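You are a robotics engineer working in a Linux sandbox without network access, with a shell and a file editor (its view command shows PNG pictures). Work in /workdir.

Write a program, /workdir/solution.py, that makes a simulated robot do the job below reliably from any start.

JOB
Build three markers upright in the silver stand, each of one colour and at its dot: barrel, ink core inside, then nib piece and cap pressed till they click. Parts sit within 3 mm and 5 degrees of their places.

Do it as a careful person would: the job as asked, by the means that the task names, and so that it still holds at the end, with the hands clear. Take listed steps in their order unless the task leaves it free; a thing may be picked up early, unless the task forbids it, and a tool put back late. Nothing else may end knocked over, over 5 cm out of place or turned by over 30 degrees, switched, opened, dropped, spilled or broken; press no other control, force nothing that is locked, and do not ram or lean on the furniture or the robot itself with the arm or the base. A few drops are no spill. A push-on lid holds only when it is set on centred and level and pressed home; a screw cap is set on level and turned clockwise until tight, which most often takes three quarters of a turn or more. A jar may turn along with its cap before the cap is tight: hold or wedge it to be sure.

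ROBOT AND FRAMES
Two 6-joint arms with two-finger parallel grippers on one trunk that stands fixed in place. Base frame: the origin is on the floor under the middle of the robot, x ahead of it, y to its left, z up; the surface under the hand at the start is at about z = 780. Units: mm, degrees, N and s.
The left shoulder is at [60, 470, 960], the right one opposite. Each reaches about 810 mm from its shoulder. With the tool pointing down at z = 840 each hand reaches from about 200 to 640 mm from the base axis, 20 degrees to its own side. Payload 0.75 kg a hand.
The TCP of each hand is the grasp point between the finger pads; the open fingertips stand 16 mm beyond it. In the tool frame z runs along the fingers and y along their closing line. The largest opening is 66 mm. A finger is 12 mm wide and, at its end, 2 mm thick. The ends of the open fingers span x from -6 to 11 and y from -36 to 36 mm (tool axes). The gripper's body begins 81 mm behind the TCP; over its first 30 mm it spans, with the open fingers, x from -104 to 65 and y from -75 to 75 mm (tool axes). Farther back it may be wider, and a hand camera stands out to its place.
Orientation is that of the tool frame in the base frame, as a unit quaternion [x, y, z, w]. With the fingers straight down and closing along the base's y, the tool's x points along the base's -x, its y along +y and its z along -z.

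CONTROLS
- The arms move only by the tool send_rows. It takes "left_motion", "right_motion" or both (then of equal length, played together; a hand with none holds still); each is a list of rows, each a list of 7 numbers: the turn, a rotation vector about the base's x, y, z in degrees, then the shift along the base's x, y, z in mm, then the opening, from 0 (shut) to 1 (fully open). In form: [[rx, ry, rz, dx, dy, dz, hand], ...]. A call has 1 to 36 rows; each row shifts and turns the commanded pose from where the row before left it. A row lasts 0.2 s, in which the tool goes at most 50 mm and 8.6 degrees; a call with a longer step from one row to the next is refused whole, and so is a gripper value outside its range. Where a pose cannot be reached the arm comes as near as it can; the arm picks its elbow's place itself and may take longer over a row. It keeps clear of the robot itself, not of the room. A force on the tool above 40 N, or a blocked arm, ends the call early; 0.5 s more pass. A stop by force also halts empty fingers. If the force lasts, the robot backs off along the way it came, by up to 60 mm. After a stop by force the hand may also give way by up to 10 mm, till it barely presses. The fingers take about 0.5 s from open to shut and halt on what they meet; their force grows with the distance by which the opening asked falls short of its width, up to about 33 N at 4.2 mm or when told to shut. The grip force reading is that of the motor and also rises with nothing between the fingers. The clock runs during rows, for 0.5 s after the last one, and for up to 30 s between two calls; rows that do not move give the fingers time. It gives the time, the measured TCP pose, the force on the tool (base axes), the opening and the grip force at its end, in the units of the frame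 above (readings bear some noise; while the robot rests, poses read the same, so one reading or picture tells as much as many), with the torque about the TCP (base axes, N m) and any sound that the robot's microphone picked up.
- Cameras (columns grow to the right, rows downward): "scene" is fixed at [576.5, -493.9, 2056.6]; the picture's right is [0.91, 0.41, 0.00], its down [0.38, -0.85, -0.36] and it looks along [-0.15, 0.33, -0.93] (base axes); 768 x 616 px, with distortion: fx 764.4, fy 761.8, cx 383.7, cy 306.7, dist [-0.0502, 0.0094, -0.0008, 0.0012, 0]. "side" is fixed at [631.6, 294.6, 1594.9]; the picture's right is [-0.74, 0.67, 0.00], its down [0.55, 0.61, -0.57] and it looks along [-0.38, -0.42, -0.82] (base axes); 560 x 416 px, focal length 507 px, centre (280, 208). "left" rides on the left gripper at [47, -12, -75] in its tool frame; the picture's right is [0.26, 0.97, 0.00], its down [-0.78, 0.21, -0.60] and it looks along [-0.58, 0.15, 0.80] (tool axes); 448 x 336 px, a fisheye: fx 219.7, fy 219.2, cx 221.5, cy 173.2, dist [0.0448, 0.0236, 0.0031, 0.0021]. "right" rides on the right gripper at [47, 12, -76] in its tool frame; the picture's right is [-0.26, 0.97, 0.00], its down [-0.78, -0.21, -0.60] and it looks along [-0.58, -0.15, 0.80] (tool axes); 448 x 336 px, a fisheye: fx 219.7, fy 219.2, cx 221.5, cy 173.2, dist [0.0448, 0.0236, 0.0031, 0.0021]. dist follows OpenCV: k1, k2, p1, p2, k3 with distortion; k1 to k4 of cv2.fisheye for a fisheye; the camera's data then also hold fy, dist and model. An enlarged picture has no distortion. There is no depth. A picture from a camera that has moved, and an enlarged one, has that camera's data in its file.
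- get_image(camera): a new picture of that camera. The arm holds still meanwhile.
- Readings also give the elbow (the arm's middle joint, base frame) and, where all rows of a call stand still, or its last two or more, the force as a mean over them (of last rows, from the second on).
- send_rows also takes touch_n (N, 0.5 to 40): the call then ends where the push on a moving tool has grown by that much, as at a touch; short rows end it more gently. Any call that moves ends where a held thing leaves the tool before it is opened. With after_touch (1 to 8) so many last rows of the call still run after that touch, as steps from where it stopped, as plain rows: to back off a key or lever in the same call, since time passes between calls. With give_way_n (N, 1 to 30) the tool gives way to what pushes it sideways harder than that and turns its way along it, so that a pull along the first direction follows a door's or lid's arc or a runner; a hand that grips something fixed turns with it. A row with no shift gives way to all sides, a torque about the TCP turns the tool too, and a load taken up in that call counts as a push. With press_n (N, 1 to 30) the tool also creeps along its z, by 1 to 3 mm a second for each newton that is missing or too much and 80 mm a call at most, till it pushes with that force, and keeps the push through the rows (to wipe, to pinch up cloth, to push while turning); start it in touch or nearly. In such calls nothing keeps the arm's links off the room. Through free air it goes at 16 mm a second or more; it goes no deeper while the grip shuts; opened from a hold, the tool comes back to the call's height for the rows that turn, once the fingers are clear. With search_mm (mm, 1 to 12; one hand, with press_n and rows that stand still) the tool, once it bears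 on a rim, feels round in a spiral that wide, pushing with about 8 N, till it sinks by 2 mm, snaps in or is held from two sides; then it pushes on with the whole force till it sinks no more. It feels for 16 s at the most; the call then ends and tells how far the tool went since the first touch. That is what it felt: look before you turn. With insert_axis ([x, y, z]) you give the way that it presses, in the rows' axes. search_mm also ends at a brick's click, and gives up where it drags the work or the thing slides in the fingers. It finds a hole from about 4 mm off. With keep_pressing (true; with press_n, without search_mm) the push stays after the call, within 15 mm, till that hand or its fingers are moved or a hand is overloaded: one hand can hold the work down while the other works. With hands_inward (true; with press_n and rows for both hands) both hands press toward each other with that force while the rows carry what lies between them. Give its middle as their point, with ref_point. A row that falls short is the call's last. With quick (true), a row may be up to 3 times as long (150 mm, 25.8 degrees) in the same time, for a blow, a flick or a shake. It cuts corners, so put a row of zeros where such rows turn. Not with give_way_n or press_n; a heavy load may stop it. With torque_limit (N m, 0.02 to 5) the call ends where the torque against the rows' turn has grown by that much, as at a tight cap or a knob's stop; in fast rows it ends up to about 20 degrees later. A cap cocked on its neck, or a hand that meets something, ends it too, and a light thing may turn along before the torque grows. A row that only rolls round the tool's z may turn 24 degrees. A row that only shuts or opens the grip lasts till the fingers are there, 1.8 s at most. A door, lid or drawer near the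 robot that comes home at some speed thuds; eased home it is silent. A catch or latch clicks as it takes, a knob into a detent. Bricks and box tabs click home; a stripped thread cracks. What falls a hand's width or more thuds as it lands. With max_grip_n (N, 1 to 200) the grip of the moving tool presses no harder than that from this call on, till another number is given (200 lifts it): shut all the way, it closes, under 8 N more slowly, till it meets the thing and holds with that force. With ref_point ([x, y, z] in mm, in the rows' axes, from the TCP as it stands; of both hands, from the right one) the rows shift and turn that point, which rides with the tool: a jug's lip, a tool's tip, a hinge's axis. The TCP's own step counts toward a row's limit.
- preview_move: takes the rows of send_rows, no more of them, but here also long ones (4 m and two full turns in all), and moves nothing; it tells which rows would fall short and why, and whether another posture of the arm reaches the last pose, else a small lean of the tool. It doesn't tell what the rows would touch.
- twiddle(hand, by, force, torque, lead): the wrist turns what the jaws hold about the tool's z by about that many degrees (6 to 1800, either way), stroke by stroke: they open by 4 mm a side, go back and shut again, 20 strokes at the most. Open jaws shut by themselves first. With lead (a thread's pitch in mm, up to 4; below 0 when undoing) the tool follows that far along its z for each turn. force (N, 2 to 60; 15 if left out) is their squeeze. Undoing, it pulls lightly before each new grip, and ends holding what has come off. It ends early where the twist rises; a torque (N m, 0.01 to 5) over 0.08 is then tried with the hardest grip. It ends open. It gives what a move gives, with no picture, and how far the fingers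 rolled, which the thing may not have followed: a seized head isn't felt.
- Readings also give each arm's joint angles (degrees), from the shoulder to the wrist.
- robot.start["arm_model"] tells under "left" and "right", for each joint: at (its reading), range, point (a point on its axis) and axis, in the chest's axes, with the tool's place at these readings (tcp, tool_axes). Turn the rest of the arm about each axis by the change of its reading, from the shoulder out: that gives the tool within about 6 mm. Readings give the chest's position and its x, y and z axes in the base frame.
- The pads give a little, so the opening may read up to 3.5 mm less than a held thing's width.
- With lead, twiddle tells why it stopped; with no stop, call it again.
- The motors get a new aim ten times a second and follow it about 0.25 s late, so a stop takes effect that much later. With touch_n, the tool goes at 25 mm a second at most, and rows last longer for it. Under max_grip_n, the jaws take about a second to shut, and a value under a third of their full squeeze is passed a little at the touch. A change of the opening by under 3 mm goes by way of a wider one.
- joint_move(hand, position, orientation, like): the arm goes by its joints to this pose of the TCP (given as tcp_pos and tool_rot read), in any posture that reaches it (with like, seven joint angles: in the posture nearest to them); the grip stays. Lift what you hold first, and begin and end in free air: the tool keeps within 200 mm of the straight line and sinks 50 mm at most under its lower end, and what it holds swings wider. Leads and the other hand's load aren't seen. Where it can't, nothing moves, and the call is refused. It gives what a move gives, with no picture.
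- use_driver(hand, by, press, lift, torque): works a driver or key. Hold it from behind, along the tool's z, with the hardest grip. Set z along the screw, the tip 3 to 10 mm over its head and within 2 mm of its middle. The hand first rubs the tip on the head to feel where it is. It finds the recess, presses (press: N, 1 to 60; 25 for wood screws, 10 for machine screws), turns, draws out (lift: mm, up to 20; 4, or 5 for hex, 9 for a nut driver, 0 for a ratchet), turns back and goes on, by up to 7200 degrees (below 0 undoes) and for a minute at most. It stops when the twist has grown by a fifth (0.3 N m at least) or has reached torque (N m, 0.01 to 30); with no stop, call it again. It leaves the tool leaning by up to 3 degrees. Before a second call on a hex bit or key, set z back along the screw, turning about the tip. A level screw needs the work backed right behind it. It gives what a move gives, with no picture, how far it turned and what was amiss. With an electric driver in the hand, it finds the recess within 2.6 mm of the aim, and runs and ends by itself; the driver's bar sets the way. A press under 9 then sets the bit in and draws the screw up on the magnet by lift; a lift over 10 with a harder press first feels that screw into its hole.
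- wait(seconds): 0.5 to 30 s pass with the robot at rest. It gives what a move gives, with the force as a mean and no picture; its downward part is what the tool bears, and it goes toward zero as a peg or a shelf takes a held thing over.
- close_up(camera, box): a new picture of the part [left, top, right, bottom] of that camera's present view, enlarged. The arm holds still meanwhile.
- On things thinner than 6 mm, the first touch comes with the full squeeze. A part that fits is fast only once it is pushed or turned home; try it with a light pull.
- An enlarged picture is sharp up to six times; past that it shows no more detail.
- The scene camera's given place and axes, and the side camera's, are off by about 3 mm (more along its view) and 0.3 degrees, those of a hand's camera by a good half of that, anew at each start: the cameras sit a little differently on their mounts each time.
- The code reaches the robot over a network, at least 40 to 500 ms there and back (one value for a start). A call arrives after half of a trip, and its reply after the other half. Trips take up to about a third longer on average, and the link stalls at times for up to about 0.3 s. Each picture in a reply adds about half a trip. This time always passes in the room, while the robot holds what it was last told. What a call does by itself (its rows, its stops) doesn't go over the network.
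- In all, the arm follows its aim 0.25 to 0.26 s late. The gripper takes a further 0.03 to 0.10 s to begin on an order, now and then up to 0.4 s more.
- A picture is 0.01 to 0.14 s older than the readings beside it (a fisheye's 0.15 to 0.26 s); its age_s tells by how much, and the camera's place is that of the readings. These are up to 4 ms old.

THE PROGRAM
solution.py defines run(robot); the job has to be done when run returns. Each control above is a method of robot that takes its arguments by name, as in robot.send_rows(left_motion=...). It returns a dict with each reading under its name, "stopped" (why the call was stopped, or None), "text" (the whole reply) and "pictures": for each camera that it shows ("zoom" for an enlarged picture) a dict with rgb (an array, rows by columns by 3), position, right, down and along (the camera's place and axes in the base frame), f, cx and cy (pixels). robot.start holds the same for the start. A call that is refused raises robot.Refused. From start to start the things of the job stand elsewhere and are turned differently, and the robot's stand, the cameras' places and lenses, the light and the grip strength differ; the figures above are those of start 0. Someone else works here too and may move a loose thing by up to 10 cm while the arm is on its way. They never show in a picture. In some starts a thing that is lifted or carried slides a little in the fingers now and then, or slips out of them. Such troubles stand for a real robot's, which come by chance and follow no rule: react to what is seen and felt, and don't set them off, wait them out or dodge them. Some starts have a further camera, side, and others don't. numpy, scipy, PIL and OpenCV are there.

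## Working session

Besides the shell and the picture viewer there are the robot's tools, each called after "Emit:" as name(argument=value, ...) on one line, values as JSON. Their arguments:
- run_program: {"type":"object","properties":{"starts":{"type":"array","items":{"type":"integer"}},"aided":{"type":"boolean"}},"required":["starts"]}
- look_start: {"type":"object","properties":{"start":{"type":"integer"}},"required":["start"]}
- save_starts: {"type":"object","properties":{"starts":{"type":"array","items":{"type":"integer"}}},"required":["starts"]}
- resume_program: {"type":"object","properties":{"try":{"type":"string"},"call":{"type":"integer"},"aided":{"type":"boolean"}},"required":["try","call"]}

Start 0 reads:
t: 0.0
left_tcp_pos: [285.2, 52.0, 1072.9]
left_tool_rot: [0.001, 1.0, 0.006, -0.004]
left_wrist_force: [-0.3, -0.1, 0.7]
left_torque: [-0.05, -0.04, 0.01]
left_finger_gap: 66.1
left_grasp_force: 0.0
left_joint angles: [61.7, 26.1, 0.0, 50.5, 0.0, 104.2, 61.6]
left_elbow: [147.6, 307.4, 1200.9]
right_tcp_pos: [341.3, -241.9, 1087.2]
right_tool_rot: [-0.001, 1.0, -0.002, -0.003]
right_wrist_force: [0.7, 0.0, 0.4]
right_torque: [0.02, 0.0, -0.01]
right_finger_gap: 66.1
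right_grasp_force: 0.1
right_joint angles: [39.0, 1.1, 0.0, 83.6, 0.2, 95.9, 38.9]
right_elbow: [112.9, -429.1, 1258.1]
chest position: [-0.1, -0.1, 959.9]
chest axes: [[1.0, -0.0002, 0.0], [0.0002, 1.0, 0.0], [0.0, 0.0, 1.0]]
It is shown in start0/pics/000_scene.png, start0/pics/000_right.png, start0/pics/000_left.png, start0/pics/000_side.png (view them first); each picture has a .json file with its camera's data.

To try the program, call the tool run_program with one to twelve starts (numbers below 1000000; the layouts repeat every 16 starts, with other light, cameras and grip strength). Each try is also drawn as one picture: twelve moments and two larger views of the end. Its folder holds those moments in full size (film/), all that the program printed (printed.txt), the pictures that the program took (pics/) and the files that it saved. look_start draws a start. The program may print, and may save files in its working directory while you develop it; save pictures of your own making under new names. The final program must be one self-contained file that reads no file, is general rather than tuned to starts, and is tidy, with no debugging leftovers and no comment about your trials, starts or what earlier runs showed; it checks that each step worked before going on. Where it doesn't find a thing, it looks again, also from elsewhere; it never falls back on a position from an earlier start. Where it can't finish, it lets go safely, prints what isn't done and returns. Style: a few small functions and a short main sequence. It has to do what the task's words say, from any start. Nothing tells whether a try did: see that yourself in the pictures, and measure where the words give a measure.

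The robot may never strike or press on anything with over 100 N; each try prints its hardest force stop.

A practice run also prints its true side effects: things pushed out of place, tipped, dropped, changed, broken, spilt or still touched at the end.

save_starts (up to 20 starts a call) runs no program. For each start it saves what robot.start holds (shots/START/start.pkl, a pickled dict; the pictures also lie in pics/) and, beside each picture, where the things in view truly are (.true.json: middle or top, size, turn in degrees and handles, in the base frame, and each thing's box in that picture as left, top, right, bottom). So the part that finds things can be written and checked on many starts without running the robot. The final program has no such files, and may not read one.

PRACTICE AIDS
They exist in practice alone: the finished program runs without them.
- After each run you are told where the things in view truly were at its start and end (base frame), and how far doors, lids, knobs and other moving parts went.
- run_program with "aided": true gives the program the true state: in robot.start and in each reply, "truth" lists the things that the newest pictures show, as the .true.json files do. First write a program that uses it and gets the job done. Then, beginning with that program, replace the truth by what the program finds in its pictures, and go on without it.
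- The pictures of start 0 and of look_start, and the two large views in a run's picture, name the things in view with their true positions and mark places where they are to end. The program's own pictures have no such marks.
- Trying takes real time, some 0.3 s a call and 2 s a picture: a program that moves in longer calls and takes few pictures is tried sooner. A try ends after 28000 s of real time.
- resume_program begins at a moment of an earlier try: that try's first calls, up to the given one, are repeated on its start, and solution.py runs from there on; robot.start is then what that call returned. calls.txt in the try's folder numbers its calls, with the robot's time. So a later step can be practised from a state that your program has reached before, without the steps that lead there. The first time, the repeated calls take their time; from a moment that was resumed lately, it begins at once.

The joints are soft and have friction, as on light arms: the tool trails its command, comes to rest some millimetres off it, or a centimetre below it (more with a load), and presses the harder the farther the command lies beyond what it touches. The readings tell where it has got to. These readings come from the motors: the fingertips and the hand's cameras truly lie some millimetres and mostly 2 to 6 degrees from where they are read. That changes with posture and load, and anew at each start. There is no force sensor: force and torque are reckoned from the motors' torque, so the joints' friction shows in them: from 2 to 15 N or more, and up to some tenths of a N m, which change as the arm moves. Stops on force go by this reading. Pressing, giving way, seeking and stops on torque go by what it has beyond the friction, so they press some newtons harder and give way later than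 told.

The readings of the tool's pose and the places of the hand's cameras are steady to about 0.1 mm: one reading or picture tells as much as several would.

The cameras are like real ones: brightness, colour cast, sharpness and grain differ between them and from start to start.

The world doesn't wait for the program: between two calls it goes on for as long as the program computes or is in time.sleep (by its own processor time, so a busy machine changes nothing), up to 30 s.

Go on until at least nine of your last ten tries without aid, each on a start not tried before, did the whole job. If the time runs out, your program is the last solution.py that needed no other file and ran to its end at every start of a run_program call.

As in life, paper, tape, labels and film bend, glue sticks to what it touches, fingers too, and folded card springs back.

```bash
cd /workdir; ls -laR . | head -60; cat start0/pics/*.json; nproc; free -g; python3 -c "import cv2, scipy, numpy; print(cv2.__version__, scipy.__version__, numpy.__version__)"
```

```text
.:
total 16
drwxr-xr-x  4 agent agent 4096 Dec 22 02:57 .
drwxr-xr-x 22 root  root  4096 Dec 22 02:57 ..
drwxr-xr-x  2 agent agent 4096 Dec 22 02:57 pics
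drwxr-xr-x  3 agent agent 4096 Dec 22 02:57 start0

./pics:
total 8
drwxr-xr-x 2 agent agent 4096 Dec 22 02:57 .
drwxr-xr-x 4 agent agent 4096 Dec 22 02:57 ..

./start0:
total 12
drwxr-xr-x 3 agent agent 4096 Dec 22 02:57 .
drwxr-xr-x 4 agent agent 4096 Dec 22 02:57 ..
drwxr-xr-x 2 agent agent 4096 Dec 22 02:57 pics

./start0/pics:
total 1560
drwxr-xr-x 2 agent agent   4096 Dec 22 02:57 .
drwxr-xr-x 3 agent agent   4096 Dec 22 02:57 ..
-rw-r--r-- 1 agent agent    267 Jan  1  1970 000_left.json
-rw-r--r-- 1 agent agent 224046 Jan  1  1970 000_left.png
-rw-r--r-- 1 agent agent    274 Jan  1  1970 000_right.json
-rw-r--r-- 1 agent agent 223104 Jan  1  1970 000_right.png
-rw-r--r-- 1 agent agent    275 Jan  1  1970 000_scene.json
-rw-r--r-- 1 agent agent 744904 Jan  1  1970 000_scene.png
-rw-r--r-- 1 agent agent    195 Jan  1  1970 000_side.json
-rw-r--r-- 1 agent agent 373197 Jan  1  1970 000_side.png
{"position": [237.6, 39.4, 1148.4], "right": [-0.255, 0.9669, 0.0134], "down": [0.7794, 0.1973, 0.5947], "along": [0.5724, 0.162, -0.8038], "f": 219.7, "cx": 221.5, "cy": 173.2, "fy": 219.2, "dist": [0.0448, 0.0236, 0.0031, 0.0021], "model": "fisheye", "age_s": 0.26}{"position": [294.7, -229.9, 1162.6], "right": [0.2554, 0.9668, -0.0043], "down": [0.7801, -0.2034, 0.5917], "along": [0.5711, -0.1544, -0.8062], "f": 219.7, "cx": 221.5, "cy": 173.2, "fy": 219.2, "dist": [0.0448, 0.0236, 0.0031, 0.0021], "model": "fisheye", "age_s": 0.232}{"position": [576.5, -493.9, 2056.6], "right": [0.9113, 0.4117, 0.0], "down": [0.3839, -0.8497, -0.3614], "along": [-0.1488, 0.3294, -0.9324], "f": 764.4, "cx": 383.7, "cy": 306.7, "fy": 761.8, "dist": [-0.0502, 0.0094, -0.0008, 0.0012, 0], "model": "radial", "age_s": 0.082}{"position": [631.6, 294.6, 1594.9], "right": [-0.7399, 0.6727, 0.0], "down":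 [0.5529, 0.6082, -0.5695], "along": [-0.3831, -0.4214, -0.822], "f": 507.2, "cx": 280.0, "cy": 208.0, "age_s": 0.073}2
               total        used        free      shared  buff/cache   available
Mem:               3           0           3           0           0           3
Swap:              0           0           0
4.12.0 1.16.1 2.3.5
```

View /workdir/start0/pics/000_scene.png

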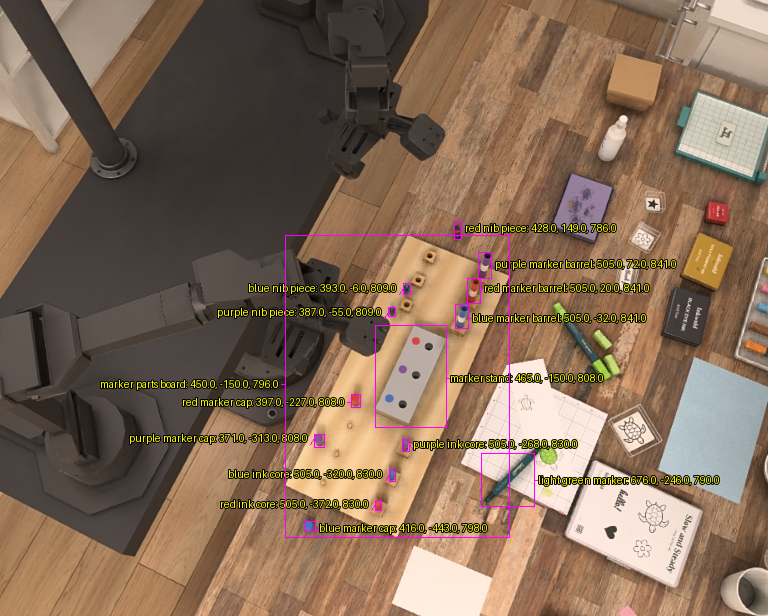

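View /workdir/start0/pics/000_right.png

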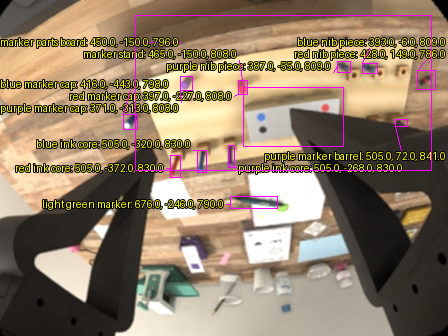

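View /workdir/start0/pics/000_left.png

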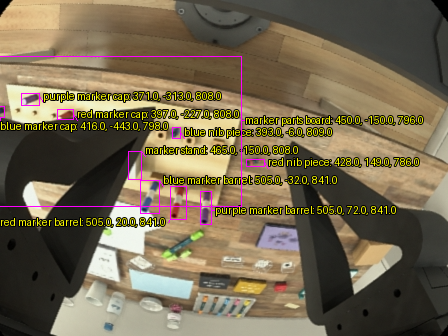

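View /workdir/start0/pics/000_side.png

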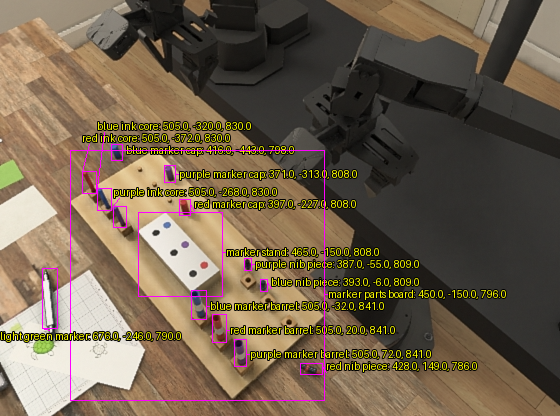

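Emit:
save_starts(starts=[0,1,2,3,4,5,6,7,8,9,10,11,12,13,14,15])

```text
shots/0: start.pkl, pics/000_scene.true.json, pics/000_right.true.json, pics/000_left.true.json, pics/000_side.true.json
shots/1: start.pkl, pics/000_scene.true.json, pics/000_right.true.json, pics/000_left.true.json, pics/000_side.true.json
shots/2: start.pkl, pics/000_scene.true.json, pics/000_right.true.json, pics/000_left.true.json, pics/000_side.true.json
shots/3: start.pkl, pics/000_scene.true.json, pics/000_right.true.json, pics/000_left.true.json, pics/000_side.true.json
shots/4: start.pkl, pics/000_scene.true.json, pics/000_right.true.json, pics/000_left.true.json, pics/000_side.true.json
shots/5: start.pkl, pics/000_scene.true.json, pics/000_right.true.json, pics/000_left.true.json, pics/000_side.true.json
shots/6: start.pkl, pics/000_scene.true.json, pics/000_right.true.json, pics/000_left.true.json, pics/000_side.true.json
shots/7: start.pkl, pics/000_scene.true.json, pics/000_right.true.json, pics/000_left.true.json, pics/000_side.true.json
shots/8: start.pkl, pics/000_scene.true.json, pics/000_right.true.json, pics/000_left.true.json, pics/000_side.true.json
shots/9: start.pkl, pics/000_scene.true.json, pics/000_right.true.json, pics/000_left.true.json, pics/000_side.true.json
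shots/10: start.pkl, pics/000_scene.true.json, pics/000_right.true.json, pics/000_left.true.json, pics/000_side.true.json
shots/11: start.pkl, pics/000_scene.true.json, pics/000_right.true.json, pics/000_left.true.json, pics/000_side.true.json
shots/12: start.pkl, pics/000_scene.true.json, pics/000_right.true.json, pics/000_left.true.json, pics/000_side.true.json
shots/13: start.pkl, pics/000_scene.true.json, pics/000_right.true.json, pics/000_left.true.json, pics/000_side.true.json
shots/14: start.pkl, pics/000_scene.true.json, pics/000_right.true.json, pics/000_left.true.json, pics/000_side.true.json
shots/15: start.pkl, pics/000_scene.true.json, pics/000_right.true.json, pics/000_left.true.json, pics/000_side.true.json
```

```bash
cd /workdir; ls shots/0 shots/0/pics; python3 -c "
import json,pickle
print(json.dumps(json.load(open('shots/0/pics/000_scene.true.json')),indent=None))
s=pickle.load(open('shots/0/start.pkl','rb'))
for k,v in s.items():
    if k=='pictures':
        for c,p in v.items(): print(c,{a:(b if a!='rgb' else b.shape) for a,b in p.items()})
    else: print(k,':',v)
"
```

```text
shots/0:
pics
start.pkl

shots/0/pics:
000_left.json
000_left.png
000_left.true.json
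000_right.json
000_right.png
000_right.true.json
000_scene.json
000_scene.png
000_scene.true.json
000_side.json
000_side.png
000_side.true.json
{"time_s": 0.0, "things": [{"name": "red marker barrel", "centre": [505.0, 20.0, 841.0], "size": [13.0, 13.0, 100.0], "yaw": -90.0, "tilt": 0, "foot_top_z": [791.0, 891.0], "box": [467, 278, 480, 303]}, {"name": "red ink core", "centre": [505.0, -372.0, 830.0], "size": [8.0, 8.0, 78.0], "yaw": -90.0, "tilt": 0, "foot_top_z": [791.0, 869.0], "box": [375, 500, 381, 510]}, {"name": "purple marker barrel", "centre": [505.0, 72.0, 841.0], "size": [13.0, 13.0, 100.0], "yaw": -90.0, "tilt": 0, "foot_top_z": [791.0, 891.0], "box": [478, 252, 491, 278]}, {"name": "purple ink core", "centre": [505.0, -268.0, 830.0], "size": [8.0, 8.0, 78.0], "yaw": -90.0, "tilt": 0, "foot_top_z": [791.0, 869.0], "box": [402, 439, 409, 451]}, {"name": "blue marker barrel", "centre": [505.0, -32.0, 841.0], "size": [13.0, 13.0, 100.0], "yaw": -90.0, "tilt": 0, "foot_top_z": [791.0, 891.0], "box": [455, 304, 468, 328]}, {"name": "blue ink core", "centre": [505.0, -320.0, 830.0], "size": [8.0, 8.0, 78.0], "yaw": -90.0, "tilt": 0, "foot_top_z": [791.0, 869.0], "box": [389, 469, 395, 481]}, {"name": "red nib piece", "centre": [428.0, 149.0, 786.0], "size": [13.0, 13.0, 37.0], "yaw": -151.0, "tilt": 98, "foot_top_z": [776.0, 796.0], "box": [454, 221, 461, 239]}, {"name": "red marker cap", "centre": [397.0, -227.0, 808.0], "size": [14.0, 14.0, 35.0], "yaw": -134.0, "tilt": 0, "foot_top_z": [791.0, 826.0], "box": [351, 394, 360, 407]}, {"name": "purple nib piece", "centre": [387.0, -55.0, 809.0], "size": [13.0, 13.0, 37.0], "yaw": -56.0, "tilt": 0, "foot_top_z": [791.0, 828.0], "box": [388, 307, 395, 316]}, {"name": "purple marker cap", "centre": [371.0, -313.0, 808.0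], "size": [14.0, 14.0, 35.0], "yaw": 104.0, "tilt": 0, "foot_top_z": [791.0, 826.0], "box": [314, 434, 324, 447]}, {"name": "blue nib piece", "centre": [393.0, -6.0, 809.0], "size": [13.0, 13.0, 37.0], "yaw": 152.0, "tilt": 0, "foot_top_z": [791.0, 828.0], "box": [403, 283, 410, 294]}, {"name": "blue marker cap", "centre": [416.0, -443.0, 798.0], "size": [14.0, 14.0, 35.0], "yaw": 62.0, "tilt": 0, "foot_top_z": [780.0, 815.0], "box": [304, 521, 315, 531]}, {"name": "marker stand", "centre": [465.0, -150.0, 808.0], "size": [160.0, 60.0, 34.0], "yaw": -90.0, "tilt": 0, "foot_top_z": [791.0, 825.0], "box": [375, 325, 446, 427]}, {"name": "marker parts board", "centre": [450.0, -150.0, 796.0], "size": [500.0, 200.0, 33.0], "yaw": -90.0, "tilt": 0, "foot_top_z": [780.0, 813.0], "box": [285, 235, 509, 537]}, {"name": "light green marker", "centre": [676.0, -246.0, 790.0], "size": [13.0, 13.0, 118.0], "yaw": 157.0, "tilt": 90, "foot_top_z": [783.0, 797.0], "box": [481, 453, 534, 506]}]}
stopped : None
text : t: 0.0
left_tcp_pos: [285.2, 52.0, 1072.9]
left_tool_rot: [0.001, 1.0, 0.006, -0.004]
left_wrist_force: [-0.3, -0.1, 0.7]
left_torque: [-0.05, -0.04, 0.01]
left_finger_gap: 66.1
left_grasp_force: 0.0
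left_joint angles: [61.7, 26.1, 0.0, 50.5, 0.0, 104.2, 61.6]
left_elbow: [147.6, 307.4, 1200.9]
right_tcp_pos: [341.3, -241.9, 1087.2]
right_tool_rot: [-0.001, 1.0, -0.002, -0.003]
right_wrist_force: [0.7, 0.0, 0.4]
right_torque: [0.02, 0.0, -0.01]
right_finger_gap: 66.1
right_grasp_force: 0.1
right_joint angles: [39.0, 1.1, 0.0, 83.6, 0.2, 95.9, 38.9]
right_elbow: [112.9, -429.1, 1258.1]
chest position: [-0.1, -0.1, 959.9]
chest axes: [[1.0, -0.0002, 0.0], [0.0002, 1.0, 0.0], [0.0, 0.0, 1.0]]
t : 0.0
left_tcp_pos : [285.2, 52.0, 1072.9]
left_tool_rot : [0.001, 1.0, 0.006, -0.004]
left_wrist_force : [-0.3, -0.1, 0.7]
left_torque : [-0.05, -0.04, 0.01]
left_finger_gap : 66.1
left_grasp_force : 0.0
left_joint angles : [61.7, 26.1, 0.0, 50.5, 0.0, 104.2, 61.6]
left_elbow : [147.6, 307.4, 1200.9]
right_tcp_pos : [341.3, -241.9, 1087.2]
right_tool_rot : [-0.001, 1.0, -0.002, -0.003]
right_wrist_force : [0.7, 0.0, 0.4]
right_torque : [0.02, 0.0, -0.01]
right_finger_gap : 66.1
right_grasp_force : 0.1
right_joint angles : [39.0, 1.1, 0.0, 83.6, 0.2, 95.9, 38.9]
right_elbow : [112.9, -429.1, 1258.1]
chest position : [-0.1, -0.1, 959.9]
chest axes : [[1.0, -0.0002, 0.0], [0.0002, 1.0, 0.0], [0.0, 0.0, 1.0]]
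scene {'position': array([ 576.5, -493.9, 2056.6]), 'right': array([0.9113, 0.4117, 0.    ]), 'down': array([ 0.3839, -0.8497, -0.3614]), 'along': array([-0.1488,  0.3294, -0.9324]), 'f': 764.4, 'cx': 383.7, 'cy': 306.7, 'fy': 761.8, 'dist': array([-0.0502,  0.0094, -0.0008,  0.0012,  0.    ]), 'model': 'radial', 'age_s': 0.082, 'rgb': (616, 768, 3)}
right {'position': array([ 294.7, -229.9, 1162.6]), 'right': array([ 0.2554,  0.9668, -0.0043]), 'down': array([ 0.7801, -0.2034,  0.5917]), 'along': array([ 0.5711, -0.1544, -0.8062]), 'f': 219.7, 'cx': 221.5, 'cy': 173.2, 'fy': 219.2, 'dist': array([0.0448, 0.0236, 0.0031, 0.0021]), 'model': 'fisheye', 'age_s': 0.232, 'rgb': (336, 448, 3)}
left {'position': array([ 237.6,   39.4, 1148.4]), 'right': array([-0.255 ,  0.9669,  0.0134]), 'down': array([0.7794, 0.1973, 0.5947]), 'along': array([ 0.5724,  0.162 , -0.8038]), 'f': 219.7, 'cx': 221.5, 'cy': 173.2, 'fy': 219.2, 'dist': array([0.0448, 0.0236, 0.0031, 0.0021]), 'model': 'fisheye', 'age_s': 0.26, 'rgb': (336, 448, 3)}
side {'position': array([ 631.6,  294.6, 1594.9]), 'right': array([-0.7399,  0.6727,  0.    ]), 'down': array([ 0.5529,  0.6082, -0.5695]), 'along': array([-0.3831, -0.4214, -0.822 ]), 'f': 507.2, 'cx': 280.0, 'cy': 208.0, 'age_s': 0.073, 'rgb': (416, 560, 3)}
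arm_model : {'left': {'at': [61.67, 26.09, 0.0, 50.51, 0.04, 104.18, 61.59], 'range': [[-175.0, 175.0], [-104.0, 70.0], [0.0, 0.0], [2.0, 178.0], [-175.0, 175.0], [-105.0, 126.0], [-175.0, 175.0]], 'point': [[60.0, 470.0, -48.0], [60.0, 470.0, 0.0], [60.0, 470.0, 0.0], [148.0, 306.8, 243.3], [240.3, 135.6, 289.6], [286.5, 49.9, 312.8], [285.7, 51.1, 208.1]], 'axis': [[0.0, 0.0, -1.0], [0.8802, 0.4746, 0.0], [0.0, 0.0, 0.0], [0.8802, 0.4746, 0.0], [-0.4616, 0.8562, -0.2319], [0.8803, 0.4744, -0.0007], [0.007, -0.0116, 0.9999]], 'slides': [False, False, False, False, False, False, False], 'tcp': [285.1, 52.3, 113.1], 'tool_axes': [[-1.0, 0.0008, 0.0063], [0.0009, 0.9999, 0.0116], [-0.0063, 0.0116, -0.9999]]}, 'right': {'at': [38.96, 1.06, 0.0, 83.56, 0.16, 95.86, 38.87], 'range': [[-175.0, 175.0], [-104.0, 70.0], [0.0, 0.0], [2.0, 178.0], [-175.0, 175.0], [-105.0, 126.0], [-175.0, 175.0]], 'point': [[60.0, -470.0, -48.1], [60.0, -470.0, 0.0], [60.0, -470.0, 0.0], [110.6, -429.1, 298.8], [265.4, -303.9, 317.6], [342.8, -241.2, 327.0], [342.0, -241.6, 222.2]], 'axis': [[0.0, 0.0, 1.0], [-0.6288, 0.7775, 0.0], [0.0, 0.0, 0.0], [-0.6288, 0.7775, 0.0], [0.7741, 0.6261, 0.0938], [-0.629, 0.7774, 0.0029], [-0.0083, -0.0031, -1.0]], 'slides': [False, False, False, False, False, False, False], 'tcp': [341.3, -241.9, 127.2], 'tool_axes': [[-1.0, -0.0012, 0.0075], [-0.0012, 1.0, -0.0031], [-0.0075, -0.0031, -1.0]]}}
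```

View /workdir/shots/0/pics/000_scene.png

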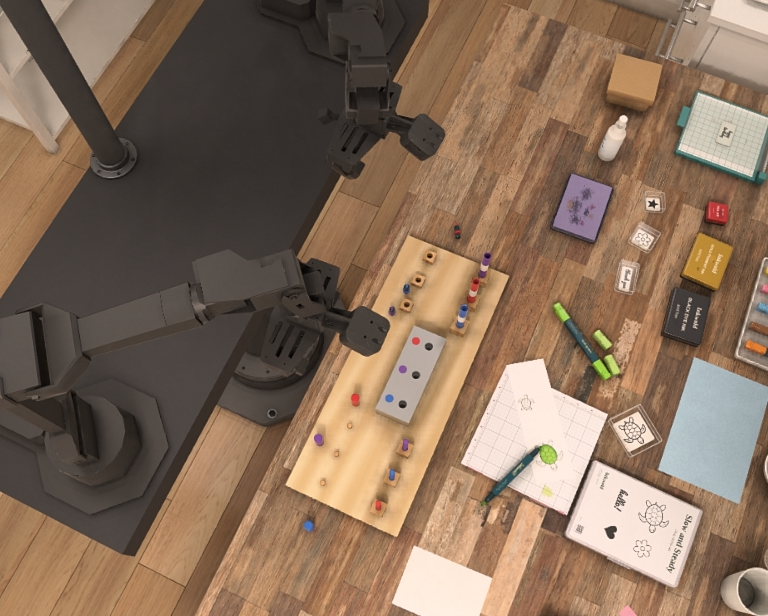

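```bash
cd /workdir; python3 -c "
import json,pickle,glob
for i in range(16):
    s=pickle.load(open(f'shots/{i}/start.pkl','rb'))
    th={}
    for f in glob.glob(f'shots/{i}/pics/*.true.json'):
        for t in json.load(open(f))['things']: th[t['name']]=t
    print('==',i,list(s['pictures']), s['left_tcp_pos'], s['right_tcp_pos'], s['pictures']['scene']['position'], s['pictures']['scene']['f'], s['chest position'])
    for n in sorted(th, key=lambda n:n.split()[-1]):
        t=th[n]; print('   ',n,t['centre'],t['size'],t['yaw'],t['tilt'],t['foot_top_z'], {k:v for k,v in t.items() if k not in ('name','centre','size','yaw','tilt','foot_top_z','box')})
"
```

```text
== 0 ['scene', 'right', 'left', 'side'] [285.2, 52.0, 1072.9] [341.3, -241.9, 1087.2] [ 576.5 -493.9 2056.6] 764.4 [-0.1, -0.1, 959.9]
    red marker barrel [505.0, 20.0, 841.0] [13.0, 13.0, 100.0] -90.0 0 [791.0, 891.0] {}
    purple marker barrel [505.0, 72.0, 841.0] [13.0, 13.0, 100.0] -90.0 0 [791.0, 891.0] {}
    blue marker barrel [505.0, -32.0, 841.0] [13.0, 13.0, 100.0] -90.0 0 [791.0, 891.0] {}
    marker parts board [450.0, -150.0, 796.0] [500.0, 200.0, 33.0] -90.0 0 [780.0, 813.0] {}
    red marker cap [397.0, -227.0, 808.0] [14.0, 14.0, 35.0] -134.0 0 [791.0, 826.0] {}
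    purple marker cap [371.0, -313.0, 808.0] [14.0, 14.0, 35.0] 104.0 0 [791.0, 826.0] {}
    blue marker cap [416.0, -443.0, 798.0] [14.0, 14.0, 35.0] 62.0 0 [780.0, 815.0] {}
    red ink core [505.0, -372.0, 830.0] [8.0, 8.0, 78.0] -90.0 0 [791.0, 869.0] {}
    purple ink core [505.0, -268.0, 830.0] [8.0, 8.0, 78.0] -90.0 0 [791.0, 869.0] {}
    blue ink core [505.0, -320.0, 830.0] [8.0, 8.0, 78.0] -90.0 0 [791.0, 869.0] {}
    light green marker [676.0, -246.0, 790.0] [13.0, 13.0, 118.0] 157.0 90 [783.0, 797.0] {}
    red nib piece [428.0, 149.0, 786.0] [13.0, 13.0, 37.0] -151.0 98 [776.0, 796.0] {}
    purple nib piece [387.0, -55.0, 809.0] [13.0, 13.0, 37.0] -56.0 0 [791.0, 828.0] {}
    blue nib piece [393.0, -6.0, 809.0] [13.0, 13.0, 37.0] 152.0 0 [791.0, 828.0] {}
    marker stand [465.0, -150.0, 808.0] [160.0, 60.0, 34.0] -90.0 0 [791.0, 825.0] {}
== 1 ['scene', 'right', 'left', 'side'] [284.5, 56.3, 1070.6] [337.3, -248.3, 1109.5] [ 575.   -73.5 1710.6] 705.6 [0.1, -0.1, 959.8]
    red marker barrel [505.0, 20.0, 841.0] [13.0, 13.0, 100.0] -90.0 0 [791.0, 891.0] {}
    purple marker barrel [505.0, 72.0, 841.0] [13.0, 13.0, 100.0] -90.0 0 [791.0, 891.0] {}
    blue marker barrel [505.0, -32.0, 841.0] [13.0, 13.0, 100.0] -90.0 0 [791.0, 891.0] {}
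    marker parts board [450.0, -150.0, 796.0] [500.0, 200.0, 33.0] -90.0 0 [780.0, 813.0] {}
    red marker cap [338.0, -257.0, 798.0] [14.0, 14.0, 35.0] -112.0 0 [780.0, 815.0] {}
    purple marker cap [343.0, -290.0, 798.0] [14.0, 14.0, 35.0] -20.0 0 [780.0, 815.0] {}
    blue marker cap [444.0, -394.0, 808.0] [14.0, 14.0, 35.0] -4.0 0 [791.0, 826.0] {}
    red ink core [505.0, -372.0, 830.0] [8.0, 8.0, 78.0] -90.0 0 [791.0, 869.0] {}
    purple ink core [505.0, -268.0, 830.0] [8.0, 8.0, 78.0] -90.0 0 [791.0, 869.0] {}
    blue ink core [505.0, -320.0, 830.0] [8.0, 8.0, 78.0] -90.0 0 [791.0, 869.0] {}
    red nib piece [364.0, 36.0, 809.0] [13.0, 13.0, 37.0] 110.0 0 [791.0, 828.0] {}
    purple nib piece [339.0, -21.0, 798.0] [13.0, 13.0, 37.0] 135.0 0 [780.0, 817.0] {}
    blue nib piece [405.0, 20.0, 812.0] [13.0, 13.0, 37.0] -90.0 0 [794.0, 831.0] {}
    marker stand [465.0, -150.0, 808.0] [160.0, 60.0, 34.0] -90.0 0 [791.0, 825.0] {}
== 2 ['scene', 'right', 'left', 'side'] [349.0, 58.7, 1014.0] [328.8, -258.1, 1120.7] [ 208.6 -492.4 2074.6] 785.4 [-0.0, -0.1, 960.1]
    red marker barrel [455.0, 70.0, 841.0] [13.0, 13.0, 100.0] -90.0 0 [791.0, 891.0] {}
    purple marker barrel [455.0, 122.0, 841.0] [13.0, 13.0, 100.0] -90.0 0 [791.0, 891.0] {}
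    blue marker barrel [455.0, 18.0, 841.0] [13.0, 13.0, 100.0] -90.0 0 [791.0, 891.0] {}
    marker parts board [400.0, -100.0, 796.0] [500.0, 200.0, 33.0] -90.0 0 [780.0, 813.0] {}
    red marker cap [325.0, -214.0, 808.0] [14.0, 14.0, 35.0] -105.0 0 [791.0, 826.0] {}
    purple marker cap [358.0, -287.0, 808.0] [14.0, 14.0, 35.0] -170.0 0 [791.0, 826.0] {}
    blue marker cap [319.0, -414.0, 798.0] [14.0, 14.0, 35.0] 36.0 0 [780.0, 815.0] {}
    dark green fine tip cap [609.0, 122.0, 787.0] [14.0, 13.0, 35.0] 54.0 90 [780.0, 793.0] {}
    red ink core [455.0, -322.0, 830.0] [8.0, 8.0, 78.0] -90.0 0 [791.0, 869.0] {}
    purple ink core [455.0, -218.0, 830.0] [8.0, 8.0, 78.0] -90.0 0 [791.0, 869.0] {}
    blue ink core [455.0, -270.0, 830.0] [8.0, 8.0, 78.0] -90.0 0 [791.0, 869.0] {}
    dark green marker [671.0, 78.0, 787.0] [13.0, 13.0, 118.0] -126.0 90 [780.0, 793.0] {}
    red nib piece [317.0, 96.0, 809.0] [13.0, 13.0, 37.0] 65.0 0 [791.0, 828.0] {}
    purple nib piece [293.0, 39.0, 798.0] [13.0, 13.0, 37.0] 17.0 0 [780.0, 817.0] {}
    blue nib piece [355.0, 70.0, 812.0] [13.0, 13.0, 37.0] -90.0 0 [794.0, 831.0] {}
    marker stand [415.0, -100.0, 808.0] [160.0, 60.0, 34.0] -90.0 0 [791.0, 825.0] {}
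== 3 ['scene', 'right', 'left', 'side'] [372.5, 190.2, 1014.1] [328.6, -131.7, 1014.8] [ 474.  -200.3 2094.1] 785.4 [0.1, 0.1, 959.9]
    red marker barrel [505.0, 170.0, 841.0] [13.0, 13.0, 100.0] -90.0 0 [791.0, 891.0] {}
    purple marker barrel [505.0, 222.0, 841.0] [13.0, 13.0, 100.0] -90.0 0 [791.0, 891.0] {}
    blue marker barrel [505.0, 118.0, 841.0] [13.0, 13.0, 100.0] -90.0 0 [791.0, 891.0] {}
    marker parts board [450.0, 0.0, 796.0] [500.0, 200.0, 33.0] -90.0 0 [780.0, 813.0] {}
    red marker cap [328.0, -133.0, 798.0] [14.0, 14.0, 35.0] 1.0 0 [780.0, 815.0] {}
    purple marker cap [332.0, -179.0, 787.0] [14.0, 14.0, 35.0] 91.0 89 [778.0, 796.0] {}
    blue marker cap [320.0, -202.0, 798.0] [14.0, 14.0, 35.0] 91.0 0 [780.0, 815.0] {}
    dark green fine tip cap [659.0, 222.0, 787.0] [14.0, 13.0, 35.0] 54.0 90 [780.0, 793.0] {}
    red ink core [505.0, -222.0, 830.0] [8.0, 8.0, 78.0] -90.0 0 [791.0, 869.0] {}
    purple ink core [505.0, -118.0, 830.0] [8.0, 8.0, 78.0] -90.0 0 [791.0, 869.0] {}
    blue ink core [505.0, -170.0, 830.0] [8.0, 8.0, 78.0] -90.0 0 [791.0, 869.0] {}
    dark green marker [722.0, 178.0, 787.0] [13.0, 13.0, 118.0] -126.0 90 [780.0, 793.0] {}
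    red nib piece [435.0, 306.0, 786.0] [13.0, 13.0, 37.0] 23.0 97 [774.0, 797.0] {}
    purple nib piece [364.0, 109.0, 809.0] [13.0, 13.0, 37.0] -105.0 0 [791.0, 828.0] {}
    blue nib piece [445.0, 196.0, 809.0] [13.0, 13.0, 37.0] -68.0 0 [791.0, 828.0] {}
    marker stand [465.0, 0.0, 808.0] [160.0, 60.0, 34.0] -90.0 0 [791.0, 825.0] {}
== 4 ['scene', 'right', 'left', 'side'] [275.6, 91.1, 1090.7] [364.6, -204.4, 1015.1] [ 580.2 -116.7 1728.7] 785.4 [0.1, 0.1, 960.1]
    red marker barrel [505.0, 120.0, 841.0] [13.0, 13.0, 100.0] -90.0 0 [791.0, 891.0] {}
    purple marker barrel [505.0, 172.0, 841.0] [13.0, 13.0, 100.0] -90.0 0 [791.0, 891.0] {}
    blue marker barrel [505.0, 68.0, 841.0] [13.0, 13.0, 100.0] -90.0 0 [791.0, 891.0] {}
    marker parts board [450.0, -50.0, 796.0] [500.0, 200.0, 33.0] -90.0 0 [780.0, 813.0] {}
    red marker cap [388.0, -114.0, 808.0] [14.0, 14.0, 35.0] 32.0 0 [791.0, 826.0] {}
    purple marker cap [428.0, -193.0, 808.0] [14.0, 14.0, 35.0] -51.0 0 [791.0, 826.0] {}
    blue marker cap [404.0, -330.0, 798.0] [14.0, 14.0, 35.0] -131.0 0 [780.0, 815.0] {}
    red ink core [505.0, -272.0, 830.0] [8.0, 8.0, 78.0] -90.0 0 [791.0, 869.0] {}
    purple ink core [505.0, -168.0, 830.0] [8.0, 8.0, 78.0] -90.0 0 [791.0, 869.0] {}
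    blue ink core [505.0, -220.0, 830.0] [8.0, 8.0, 78.0] -90.0 0 [791.0, 869.0] {}
    light green marker [676.0, -146.0, 790.0] [13.0, 13.0, 118.0] 157.0 90 [783.0, 797.0] {}Traceback (most recent call last):
  File "<string>", line 10, in <module>
    t=th[n]; print('   ',n,t['centre'],t['size'],t['yaw'],t['tilt'],t['foot_top_z'], {k:v for k,v in t.items() if k not in ('name','centre','size','yaw','tilt','foot_top_z','box')})
                                       ~^^^^^^^^
KeyError: 'size'
```

```bash
cd /workdir; mkdir -p view; python3 -c "
import cv2,numpy as np
for k in range(4):
    ims=[cv2.imread(f'shots/{i}/pics/000_scene.png') for i in range(4*k,4*k+4)]
    cv2.imwrite(f'view/scenes{k}.png',np.vstack([np.hstack(ims[:2]),np.hstack(ims[2:])]))
"
```

```text
(no output)
```

```bash
cd /workdir; python3 -c "
import json,pickle,glob
for i in range(4,16):
    s=pickle.load(open(f'shots/{i}/start.pkl','rb'))
    th={}
    for f in glob.glob(f'shots/{i}/pics/*.true.json'):
        for t in json.load(open(f))['things']:
            if 'size' in t or t['name'] not in th: th[t['name']]=t
    print('==',i,list(s['pictures']), s['left_tcp_pos'], s['right_tcp_pos'], s['pictures']['scene']['position'], s['pictures']['scene']['f'])
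    for n in sorted(th, key=lambda n:n.split()[-1]):
        t=th[n]
        if 'size' not in t: print('   ??',t); continue
        if 'barrel' in n or 'core' in n: 
            print('   ',n,t['centre'],t['tilt'],end=''); continue
        print('\n   ',n,t['centre'],t['yaw'],t['tilt'],t['foot_top_z'], end='')
    print()
"
```

```text
== 4 ['scene', 'right', 'left', 'side'] [275.6, 91.1, 1090.7] [364.6, -204.4, 1015.1] [ 580.2 -116.7 1728.7] 785.4
    red marker barrel [505.0, 120.0, 841.0] 0    purple marker barrel [505.0, 172.0, 841.0] 0    blue marker barrel [505.0, 68.0, 841.0] 0
    marker parts board [450.0, -50.0, 796.0] -90.0 0 [780.0, 813.0]
    red marker cap [388.0, -114.0, 808.0] 32.0 0 [791.0, 826.0]
    purple marker cap [428.0, -193.0, 808.0] -51.0 0 [791.0, 826.0]
    blue marker cap [404.0, -330.0, 798.0] -131.0 0 [780.0, 815.0]    red ink core [505.0, -272.0, 830.0] 0    purple ink core [505.0, -168.0, 830.0] 0    blue ink core [505.0, -220.0, 830.0] 0
    light green marker [676.0, -146.0, 790.0] 157.0 90 [783.0, 797.0]   ?? {'name': 'white card panel', 'centre': [648.0, -345.0, 780.0], 'corners': [[716.0, -390.0, 780.0], [713.0, -295.0, 780.0], [580.0, -300.0, 780.0], [583.0, -395.0, 780.0]], 'top_z': 780.0, 'box': [446, 343, 560, 411]}

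    red nib piece [364.0, 195.0, 809.0] -16.0 0 [791.0, 828.0]
    purple nib piece [356.0, -8.0, 809.0] -166.0 0 [791.0, 828.0]
    blue nib piece [434.0, 112.0, 809.0] -122.0 0 [791.0, 828.0]
    marker stand [465.0, -50.0, 808.0] -90.0 0 [791.0, 825.0]
== 5 ['scene', 'right', 'left', 'side'] [401.4, 242.8, 1036.8] [329.0, -129.3, 1014.6] [ 418.7  143.5 1744.1] 682.5
    red marker barrel [455.0, 170.0, 841.0] 0    purple marker barrel [455.0, 222.0, 841.0] 0    blue marker barrel [455.0, 118.0, 841.0] 0
    marker parts board [400.0, 0.0, 796.0] -90.0 0 [780.0, 813.0]
    red marker cap [278.0, -94.0, 798.0] 149.0 0 [780.0, 815.0]
    purple marker cap [395.0, -190.0, 808.0] -163.0 0 [791.0, 826.0]
    blue marker cap [283.0, -262.0, 798.0] 13.0 0 [780.0, 815.0]
    dark green fine tip cap [609.0, 222.0, 787.0] 54.0 90 [780.0, 793.0]    red ink core [455.0, -222.0, 830.0] 0    purple ink core [455.0, -118.0, 830.0] 0    blue ink core [455.0, -170.0, 830.0] 0
    red nib piece [291.0, 283.0, 798.0] -52.0 0 [780.0, 817.0]
    purple nib piece [305.0, 126.0, 809.0] 77.0 0 [791.0, 828.0]
    blue nib piece [268.0, 152.0, 798.0] -128.0 0 [780.0, 817.0]
    stamp scrubber [575.0, 440.0, 786.0] -88.0 0 [780.0, 792.0]
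    marker stand [415.0, 0.0, 808.0] -90.0 0 [791.0, 825.0]
== 6 ['scene', 'right', 'left', 'side'] [321.0, 149.9, 1014.6] [377.0, -180.1, 1014.6] [ 298.2 -343.7 2066.7] 785.4
    red marker barrel [455.0, 120.0, 841.0] 0    purple marker barrel [455.0, 172.0, 841.0] 0    blue marker barrel [455.0, 68.0, 841.0] 0
    marker parts board [400.0, -50.0, 796.0] -90.0 0 [780.0, 813.0]
    red marker cap [285.0, -95.0, 798.0] -159.0 0 [780.0, 815.0]
    purple marker cap [360.0, -198.0, 808.0] 143.0 0 [791.0, 826.0]
    blue marker cap [335.0, -256.0, 808.0] -36.0 0 [791.0, 826.0]    red ink core [455.0, -272.0, 830.0] 0    purple ink core [455.0, -168.0, 830.0] 0    blue ink core [455.0, -220.0, 830.0] 0
    light green marker [626.0, -146.0, 790.0] 157.0 90 [783.0, 797.0]   ?? {'name': 'white card panel', 'centre': [598.0, -345.0, 780.0], 'corners': [[666.0, -390.0, 780.0], [663.0, -295.0, 780.0], [530.0, -300.0, 780.0], [533.0, -395.0, 780.0]], 'top_z': 780.0, 'box': [7, 193, 98, 263]}

    red nib piece [325.0, 191.0, 809.0] -70.0 0 [791.0, 828.0]
    purple nib piece [341.0, 90.0, 809.0] -56.0 0 [791.0, 828.0]
    blue nib piece [279.0, 156.0, 798.0] 20.0 0 [780.0, 817.0]
    marker stand [415.0, -50.0, 808.0] -90.0 0 [791.0, 825.0]
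== 7 ['scene', 'right', 'left', 'side'] [364.2, 206.3, 1047.6] [348.9, -59.2, 1014.2] [ 464.9 -121.4 1733.1] 624.2
    red marker barrel [455.0, 220.0, 841.0] 0    purple marker barrel [455.0, 272.0, 841.0] 0    blue marker barrel [455.0, 168.0, 841.0] 0
    marker parts board [400.0, 50.0, 796.0] -90.0 0 [780.0, 813.0]
    red marker cap [338.0, -64.0, 808.0] 7.0 0 [791.0, 826.0]
    purple marker cap [275.0, -89.0, 798.0] 52.0 0 [780.0, 815.0]
    blue marker cap [274.0, -231.0, 798.0] -159.0 0 [780.0, 815.0]
    dark green fine tip cap [609.0, 272.0, 787.0] 54.0 90 [780.0, 793.0]    red ink core [455.0, -172.0, 830.0] 0    purple ink core [455.0, -68.0, 830.0] 0    blue ink core [455.0, -120.0, 830.0] 0
    light green marker [626.0, -46.0, 790.0] 157.0 90 [783.0, 797.0]
    red nib piece [279.0, 254.0, 798.0] 50.0 0 [780.0, 817.0]
    purple nib piece [337.0, 87.0, 809.0] -116.0 0 [791.0, 828.0]
    blue nib piece [367.0, 199.0, 809.0] 61.0 0 [791.0, 828.0]
    marker stand [415.0, 50.0, 808.0] -90.0 0 [791.0, 825.0]
== 8 ['scene', 'right', 'left', 'side'] [318.5, 155.8, 1053.2] [275.4, -90.9, 1081.9] [ 377.4  -88.4 1748.9] 733.3
    red marker barrel [555.0, 220.0, 841.0] 0    purple marker barrel [555.0, 272.0, 841.0] 0    blue marker barrel [555.0, 168.0, 841.0] 0
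    marker parts board [500.0, 50.0, 796.0] -90.0 0 [780.0, 813.0]
    red marker cap [408.0, -3.0, 808.0] 79.0 0 [791.0, 826.0]
    purple marker cap [385.0, -141.0, 798.0] -102.0 0 [780.0, 815.0]
    blue marker cap [446.0, -181.0, 808.0] -143.0 0 [791.0, 826.0]    red ink core [555.0, -172.0, 830.0] 0    purple ink core [555.0, -68.0, 830.0] 0    blue ink core [555.0, -120.0, 830.0] 0
    red nib piece [373.0, 236.0, 798.0] 166.0 0 [780.0, 817.0]
    purple nib piece [464.0, 121.0, 809.0] 158.0 0 [791.0, 828.0]
    blue nib piece [416.0, 190.0, 809.0] -155.0 0 [791.0, 828.0]
    marker stand [515.0, 50.0, 808.0] -90.0 0 [791.0, 825.0]
== 9 ['scene', 'right', 'left', 'side'] [358.3, 216.2, 1015.5] [279.9, -77.9, 1075.4] [ -45.3  -59.7 1681.2] 782.4
    red marker barrel [405.0, 170.0, 841.0] 0    purple marker barrel [405.0, 222.0, 841.0] 0    blue marker barrel [405.0, 118.0, 841.0] 0
    marker parts board [350.0, 0.0, 796.0] -90.0 0 [780.0, 813.0]
    red marker cap [275.0, -117.0, 808.0] -132.0 0 [791.0, 826.0]
    purple marker cap [341.0, -140.0, 808.0] -57.0 0 [791.0, 826.0]
    blue marker cap [242.0, -266.0, 798.0] 104.0 0 [780.0, 815.0]
    dark green fine tip cap [559.0, 222.0, 787.0] 54.0 90 [780.0, 793.0]    red ink core [405.0, -222.0, 830.0] 0    purple ink core [405.0, -118.0, 830.0] 0    blue ink core [405.0, -170.0, 830.0] 0
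    dark green marker [622.0, 178.0, 787.0] -126.0 90 [780.0, 793.0]
    red nib piece [329.0, 235.0, 809.0] -21.0 0 [791.0, 828.0]
    purple nib piece [327.0, 141.0, 809.0] -22.0 0 [791.0, 828.0]
    blue nib piece [347.0, 179.0, 809.0] 144.0 0 [791.0, 828.0]
    marker stand [365.0, 0.0, 808.0] -90.0 0 [791.0, 825.0]
== 10 ['scene', 'right', 'left', 'side'] [327.5, 135.3, 1036.7] [369.1, -196.0, 1014.6] [  25.9 -280.8 1716. ] 752.1
    red marker barrel [405.0, 120.0, 841.0] 0    purple marker barrel [405.0, 172.0, 841.0] 0    blue marker barrel [405.0, 68.0, 841.0] 0
    marker parts board [350.0, -50.0, 796.0] -90.0 0 [780.0, 813.0]
    red marker cap [240.0, -174.0, 798.0] 5.0 0 [780.0, 815.0]
    purple marker cap [304.0, -192.0, 808.0] 165.0 0 [791.0, 826.0]
    blue marker cap [333.0, -315.0, 798.0] 167.0 0 [780.0, 815.0]    red ink core [405.0, -272.0, 830.0] 0    purple ink core [405.0, -168.0, 830.0] 0    blue ink core [405.0, -220.0, 830.0] 0
    light green marker [576.0, -146.0, 790.0] 157.0 90 [783.0, 797.0]   ?? {'name': 'white card panel', 'centre': [548.0, -345.0, 780.0], 'corners': [[616.0, -390.0, 780.0], [613.0, -295.0, 780.0], [480.0, -300.0, 780.0], [483.0, -395.0, 780.0]], 'top_z': 780.0, 'box': [47, 229, 126, 287]}

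    red nib piece [251.0, 144.0, 809.0] 28.0 0 [791.0, 828.0]
    purple nib piece [348.0, 69.0, 809.0] -144.0 0 [791.0, 828.0]
    blue nib piece [218.0, 123.0, 798.0] 170.0 0 [780.0, 817.0]
    marker stand [365.0, -50.0, 808.0] -90.0 0 [791.0, 825.0]
== 11 ['scene', 'right', 'left', 'side'] [350.7, 50.6, 1012.9] [390.4, -293.6, 1086.1] [ 155.1 -144.4 1782.9] 713.5
    red marker barrel [455.0, 20.0, 841.0] 0    purple marker barrel [455.0, 72.0, 841.0] 0    blue marker barrel [455.0, -32.0, 841.0] 0
    marker parts board [400.0, -150.0, 796.0] -90.0 0 [780.0, 813.0]
    red marker cap [316.0, -226.0, 808.0] 148.0 0 [791.0, 826.0]
    purple marker cap [282.0, -296.0, 787.0] -90.0 90 [779.0, 795.0]
    blue marker cap [366.0, -420.0, 787.0] -5.0 90 [777.0, 797.0]
    dark green fine tip cap [609.0, 72.0, 787.0] 54.0 90 [780.0, 793.0]    red ink core [455.0, -372.0, 830.0] 0    purple ink core [455.0, -268.0, 830.0] 0    blue ink core [455.0, -320.0, 830.0] 0
    light green marker [626.0, -246.0, 790.0] 157.0 90 [783.0, 797.0]
    red nib piece [302.0, 75.0, 809.0] -53.0 0 [791.0, 828.0]
    purple nib piece [307.0, -121.0, 809.0] 82.0 0 [791.0, 828.0]
    blue nib piece [321.0, 41.0, 809.0] -147.0 0 [791.0, 828.0]
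    marker stand [415.0, -150.0, 808.0] -90.0 0 [791.0, 825.0]
== 12 ['scene', 'right', 'left', 'side'] [335.4, 708.4, 1053.9] [318.8, -154.5, 1041.5] [ 304.2 -180.9 1900.2] 509.1
    red marker barrel [555.0, 120.0, 841.0] 0    purple marker barrel [555.0, 172.0, 841.0] 0    blue marker barrel [555.0, 68.0, 841.0] 0
    marker parts board [500.0, -50.0, 796.0] -90.0 0 [780.0, 813.0]   ?? {'name': 'spray button', 'centre': [680.0, 525.0, 892.0], 'moves': 'slides', 'axis': [0.0, 0.0, -1.0], 'now': -0.0, 'shut_open': [0.0, 6.0]}

    red marker cap [421.0, -101.0, 808.0] -116.0 0 [791.0, 826.0]
    purple marker cap [372.0, -189.0, 798.0] 136.0 0 [780.0, 815.0]
    blue marker cap [387.0, -308.0, 787.0] -56.0 90 [779.0, 795.0]    red ink core [555.0, -272.0, 830.0] 0    purple ink core [555.0, -168.0, 830.0] 0    blue ink core [555.0, -220.0, 830.0] 0
    gift box lid [675.0, 690.0, 816.0] -84.0 0 [808.0, 824.0]
    red nib piece [487.0, 198.0, 809.0] 107.0 0 [791.0, 828.0]
    purple nib piece [452.0, -23.0, 809.0] -173.0 0 [791.0, 828.0]
    blue nib piece [392.0, 84.0, 798.0] 81.0 0 [780.0, 817.0]
    marker stand [515.0, -50.0, 808.0] -90.0 0 [791.0, 825.0]
== 13 ['scene', 'right', 'left', 'side'] [288.9, 26.0, 1057.9] [363.9, -345.8, 1077.7] [ 112.3 -144.4 1769. ] 687.3
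    red marker barrel [455.0, 20.0, 841.0] 0    purple marker barrel [455.0, 72.0, 841.0] 0    blue marker barrel [455.0, -32.0, 841.0] 0
    marker parts board [400.0, -150.0, 796.0] -90.0 0 [780.0, 813.0]
    red marker cap [320.0, -171.0, 808.0] -123.0 0 [791.0, 826.0]
    purple marker cap [330.0, -322.0, 808.0] -113.0 0 [791.0, 826.0]
    blue marker cap [268.0, -384.0, 798.0] 32.0 0 [780.0, 815.0]    red ink core [455.0, -372.0, 830.0] 0    purple ink core [455.0, -268.0, 830.0] 0    blue ink core [455.0, -320.0, 830.0] 0
    light green marker [626.0, -246.0, 790.0] 157.0 90 [783.0, 797.0]   ?? {'name': 'white card panel', 'centre': [598.0, -445.0, 780.0], 'corners': [[666.0, -490.0, 780.0], [663.0, -395.0, 780.0], [530.0, -400.0, 780.0], [533.0, -495.0, 780.0]], 'top_z': 780.0, 'box': [0, 351, 32, 409]}

    red nib piece [271.0, 67.0, 798.0] -156.0 0 [780.0, 817.0]
    purple nib piece [311.0, -116.0, 809.0] -140.0 0 [791.0, 828.0]
    blue nib piece [280.0, 37.0, 798.0] 72.0 0 [780.0, 817.0]
    marker stand [415.0, -150.0, 808.0] -90.0 0 [791.0, 825.0]
== 14 ['scene', 'right', 'left', 'side'] [324.7, 141.0, 1015.1] [334.1, -116.5, 1051.4] [ 403.6  193.2 1753.7] 668.6
    red marker barrel [505.0, 170.0, 841.0] 0    purple marker barrel [505.0, 222.0, 841.0] 0    blue marker barrel [505.0, 118.0, 841.0] 0
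    marker parts board [450.0, 0.0, 796.0] -90.0 0 [780.0, 813.0]
    red marker cap [401.0, -57.0, 808.0] -42.0 0 [791.0, 826.0]
    purple marker cap [341.0, -139.0, 798.0] 33.0 0 [780.0, 815.0]
    blue marker cap [432.0, -205.0, 808.0] -148.0 0 [791.0, 826.0]
    dark green fine tip cap [659.0, 222.0, 787.0] 54.0 90 [780.0, 793.0]    red ink core [505.0, -222.0, 830.0] 0    purple ink core [505.0, -118.0, 830.0] 0    blue ink core [505.0, -170.0, 830.0] 0
    light green marker [676.0, -96.0, 790.0] 157.0 90 [783.0, 797.0]
    red nib piece [375.0, 273.0, 798.0] 95.0 0 [780.0, 817.0]
    purple nib piece [412.0, 63.0, 809.0] 11.0 0 [791.0, 828.0]
    blue nib piece [446.0, 160.0, 809.0] -58.0 0 [791.0, 828.0]
    marker stand [465.0, 0.0, 808.0] -90.0 0 [791.0, 825.0]
== 15 ['scene', 'right', 'left', 'side'] [335.7, 112.8, 1039.7] [360.2, -212.4, 1048.8] [ 351.  -310.1 2105.4] 785.4
    red marker barrel [505.0, 70.0, 841.0] 0    purple marker barrel [505.0, 122.0, 841.0] 0    blue marker barrel [505.0, 18.0, 841.0] 0
    marker parts board [450.0, -100.0, 796.0] -90.0 0 [780.0, 813.0]
    red marker cap [381.0, -175.0, 808.0] -32.0 0 [791.0, 826.0]
    purple marker cap [328.0, -267.0, 798.0] -97.0 0 [780.0, 815.0]
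    blue marker cap [391.0, -383.0, 798.0] -166.0 0 [780.0, 815.0]
    dark green fine tip cap [659.0, 122.0, 787.0] 54.0 90 [780.0, 793.0]    red ink core [505.0, -322.0, 830.0] 0    purple ink core [505.0, -218.0, 830.0] 0    blue ink core [505.0, -270.0, 830.0] 0
    light green marker [676.0, -196.0, 790.0] 157.0 90 [783.0, 797.0]
    red nib piece [417.0, 161.0, 790.0] 58.0 72 [777.0, 803.0]
    purple nib piece [434.0, 52.0, 809.0] 38.0 0 [791.0, 828.0]
    blue nib piece [393.0, 92.0, 809.0] 94.0 0 [791.0, 828.0]
    marker stand [465.0, -100.0, 808.0] -90.0 0 [791.0, 825.0]
```

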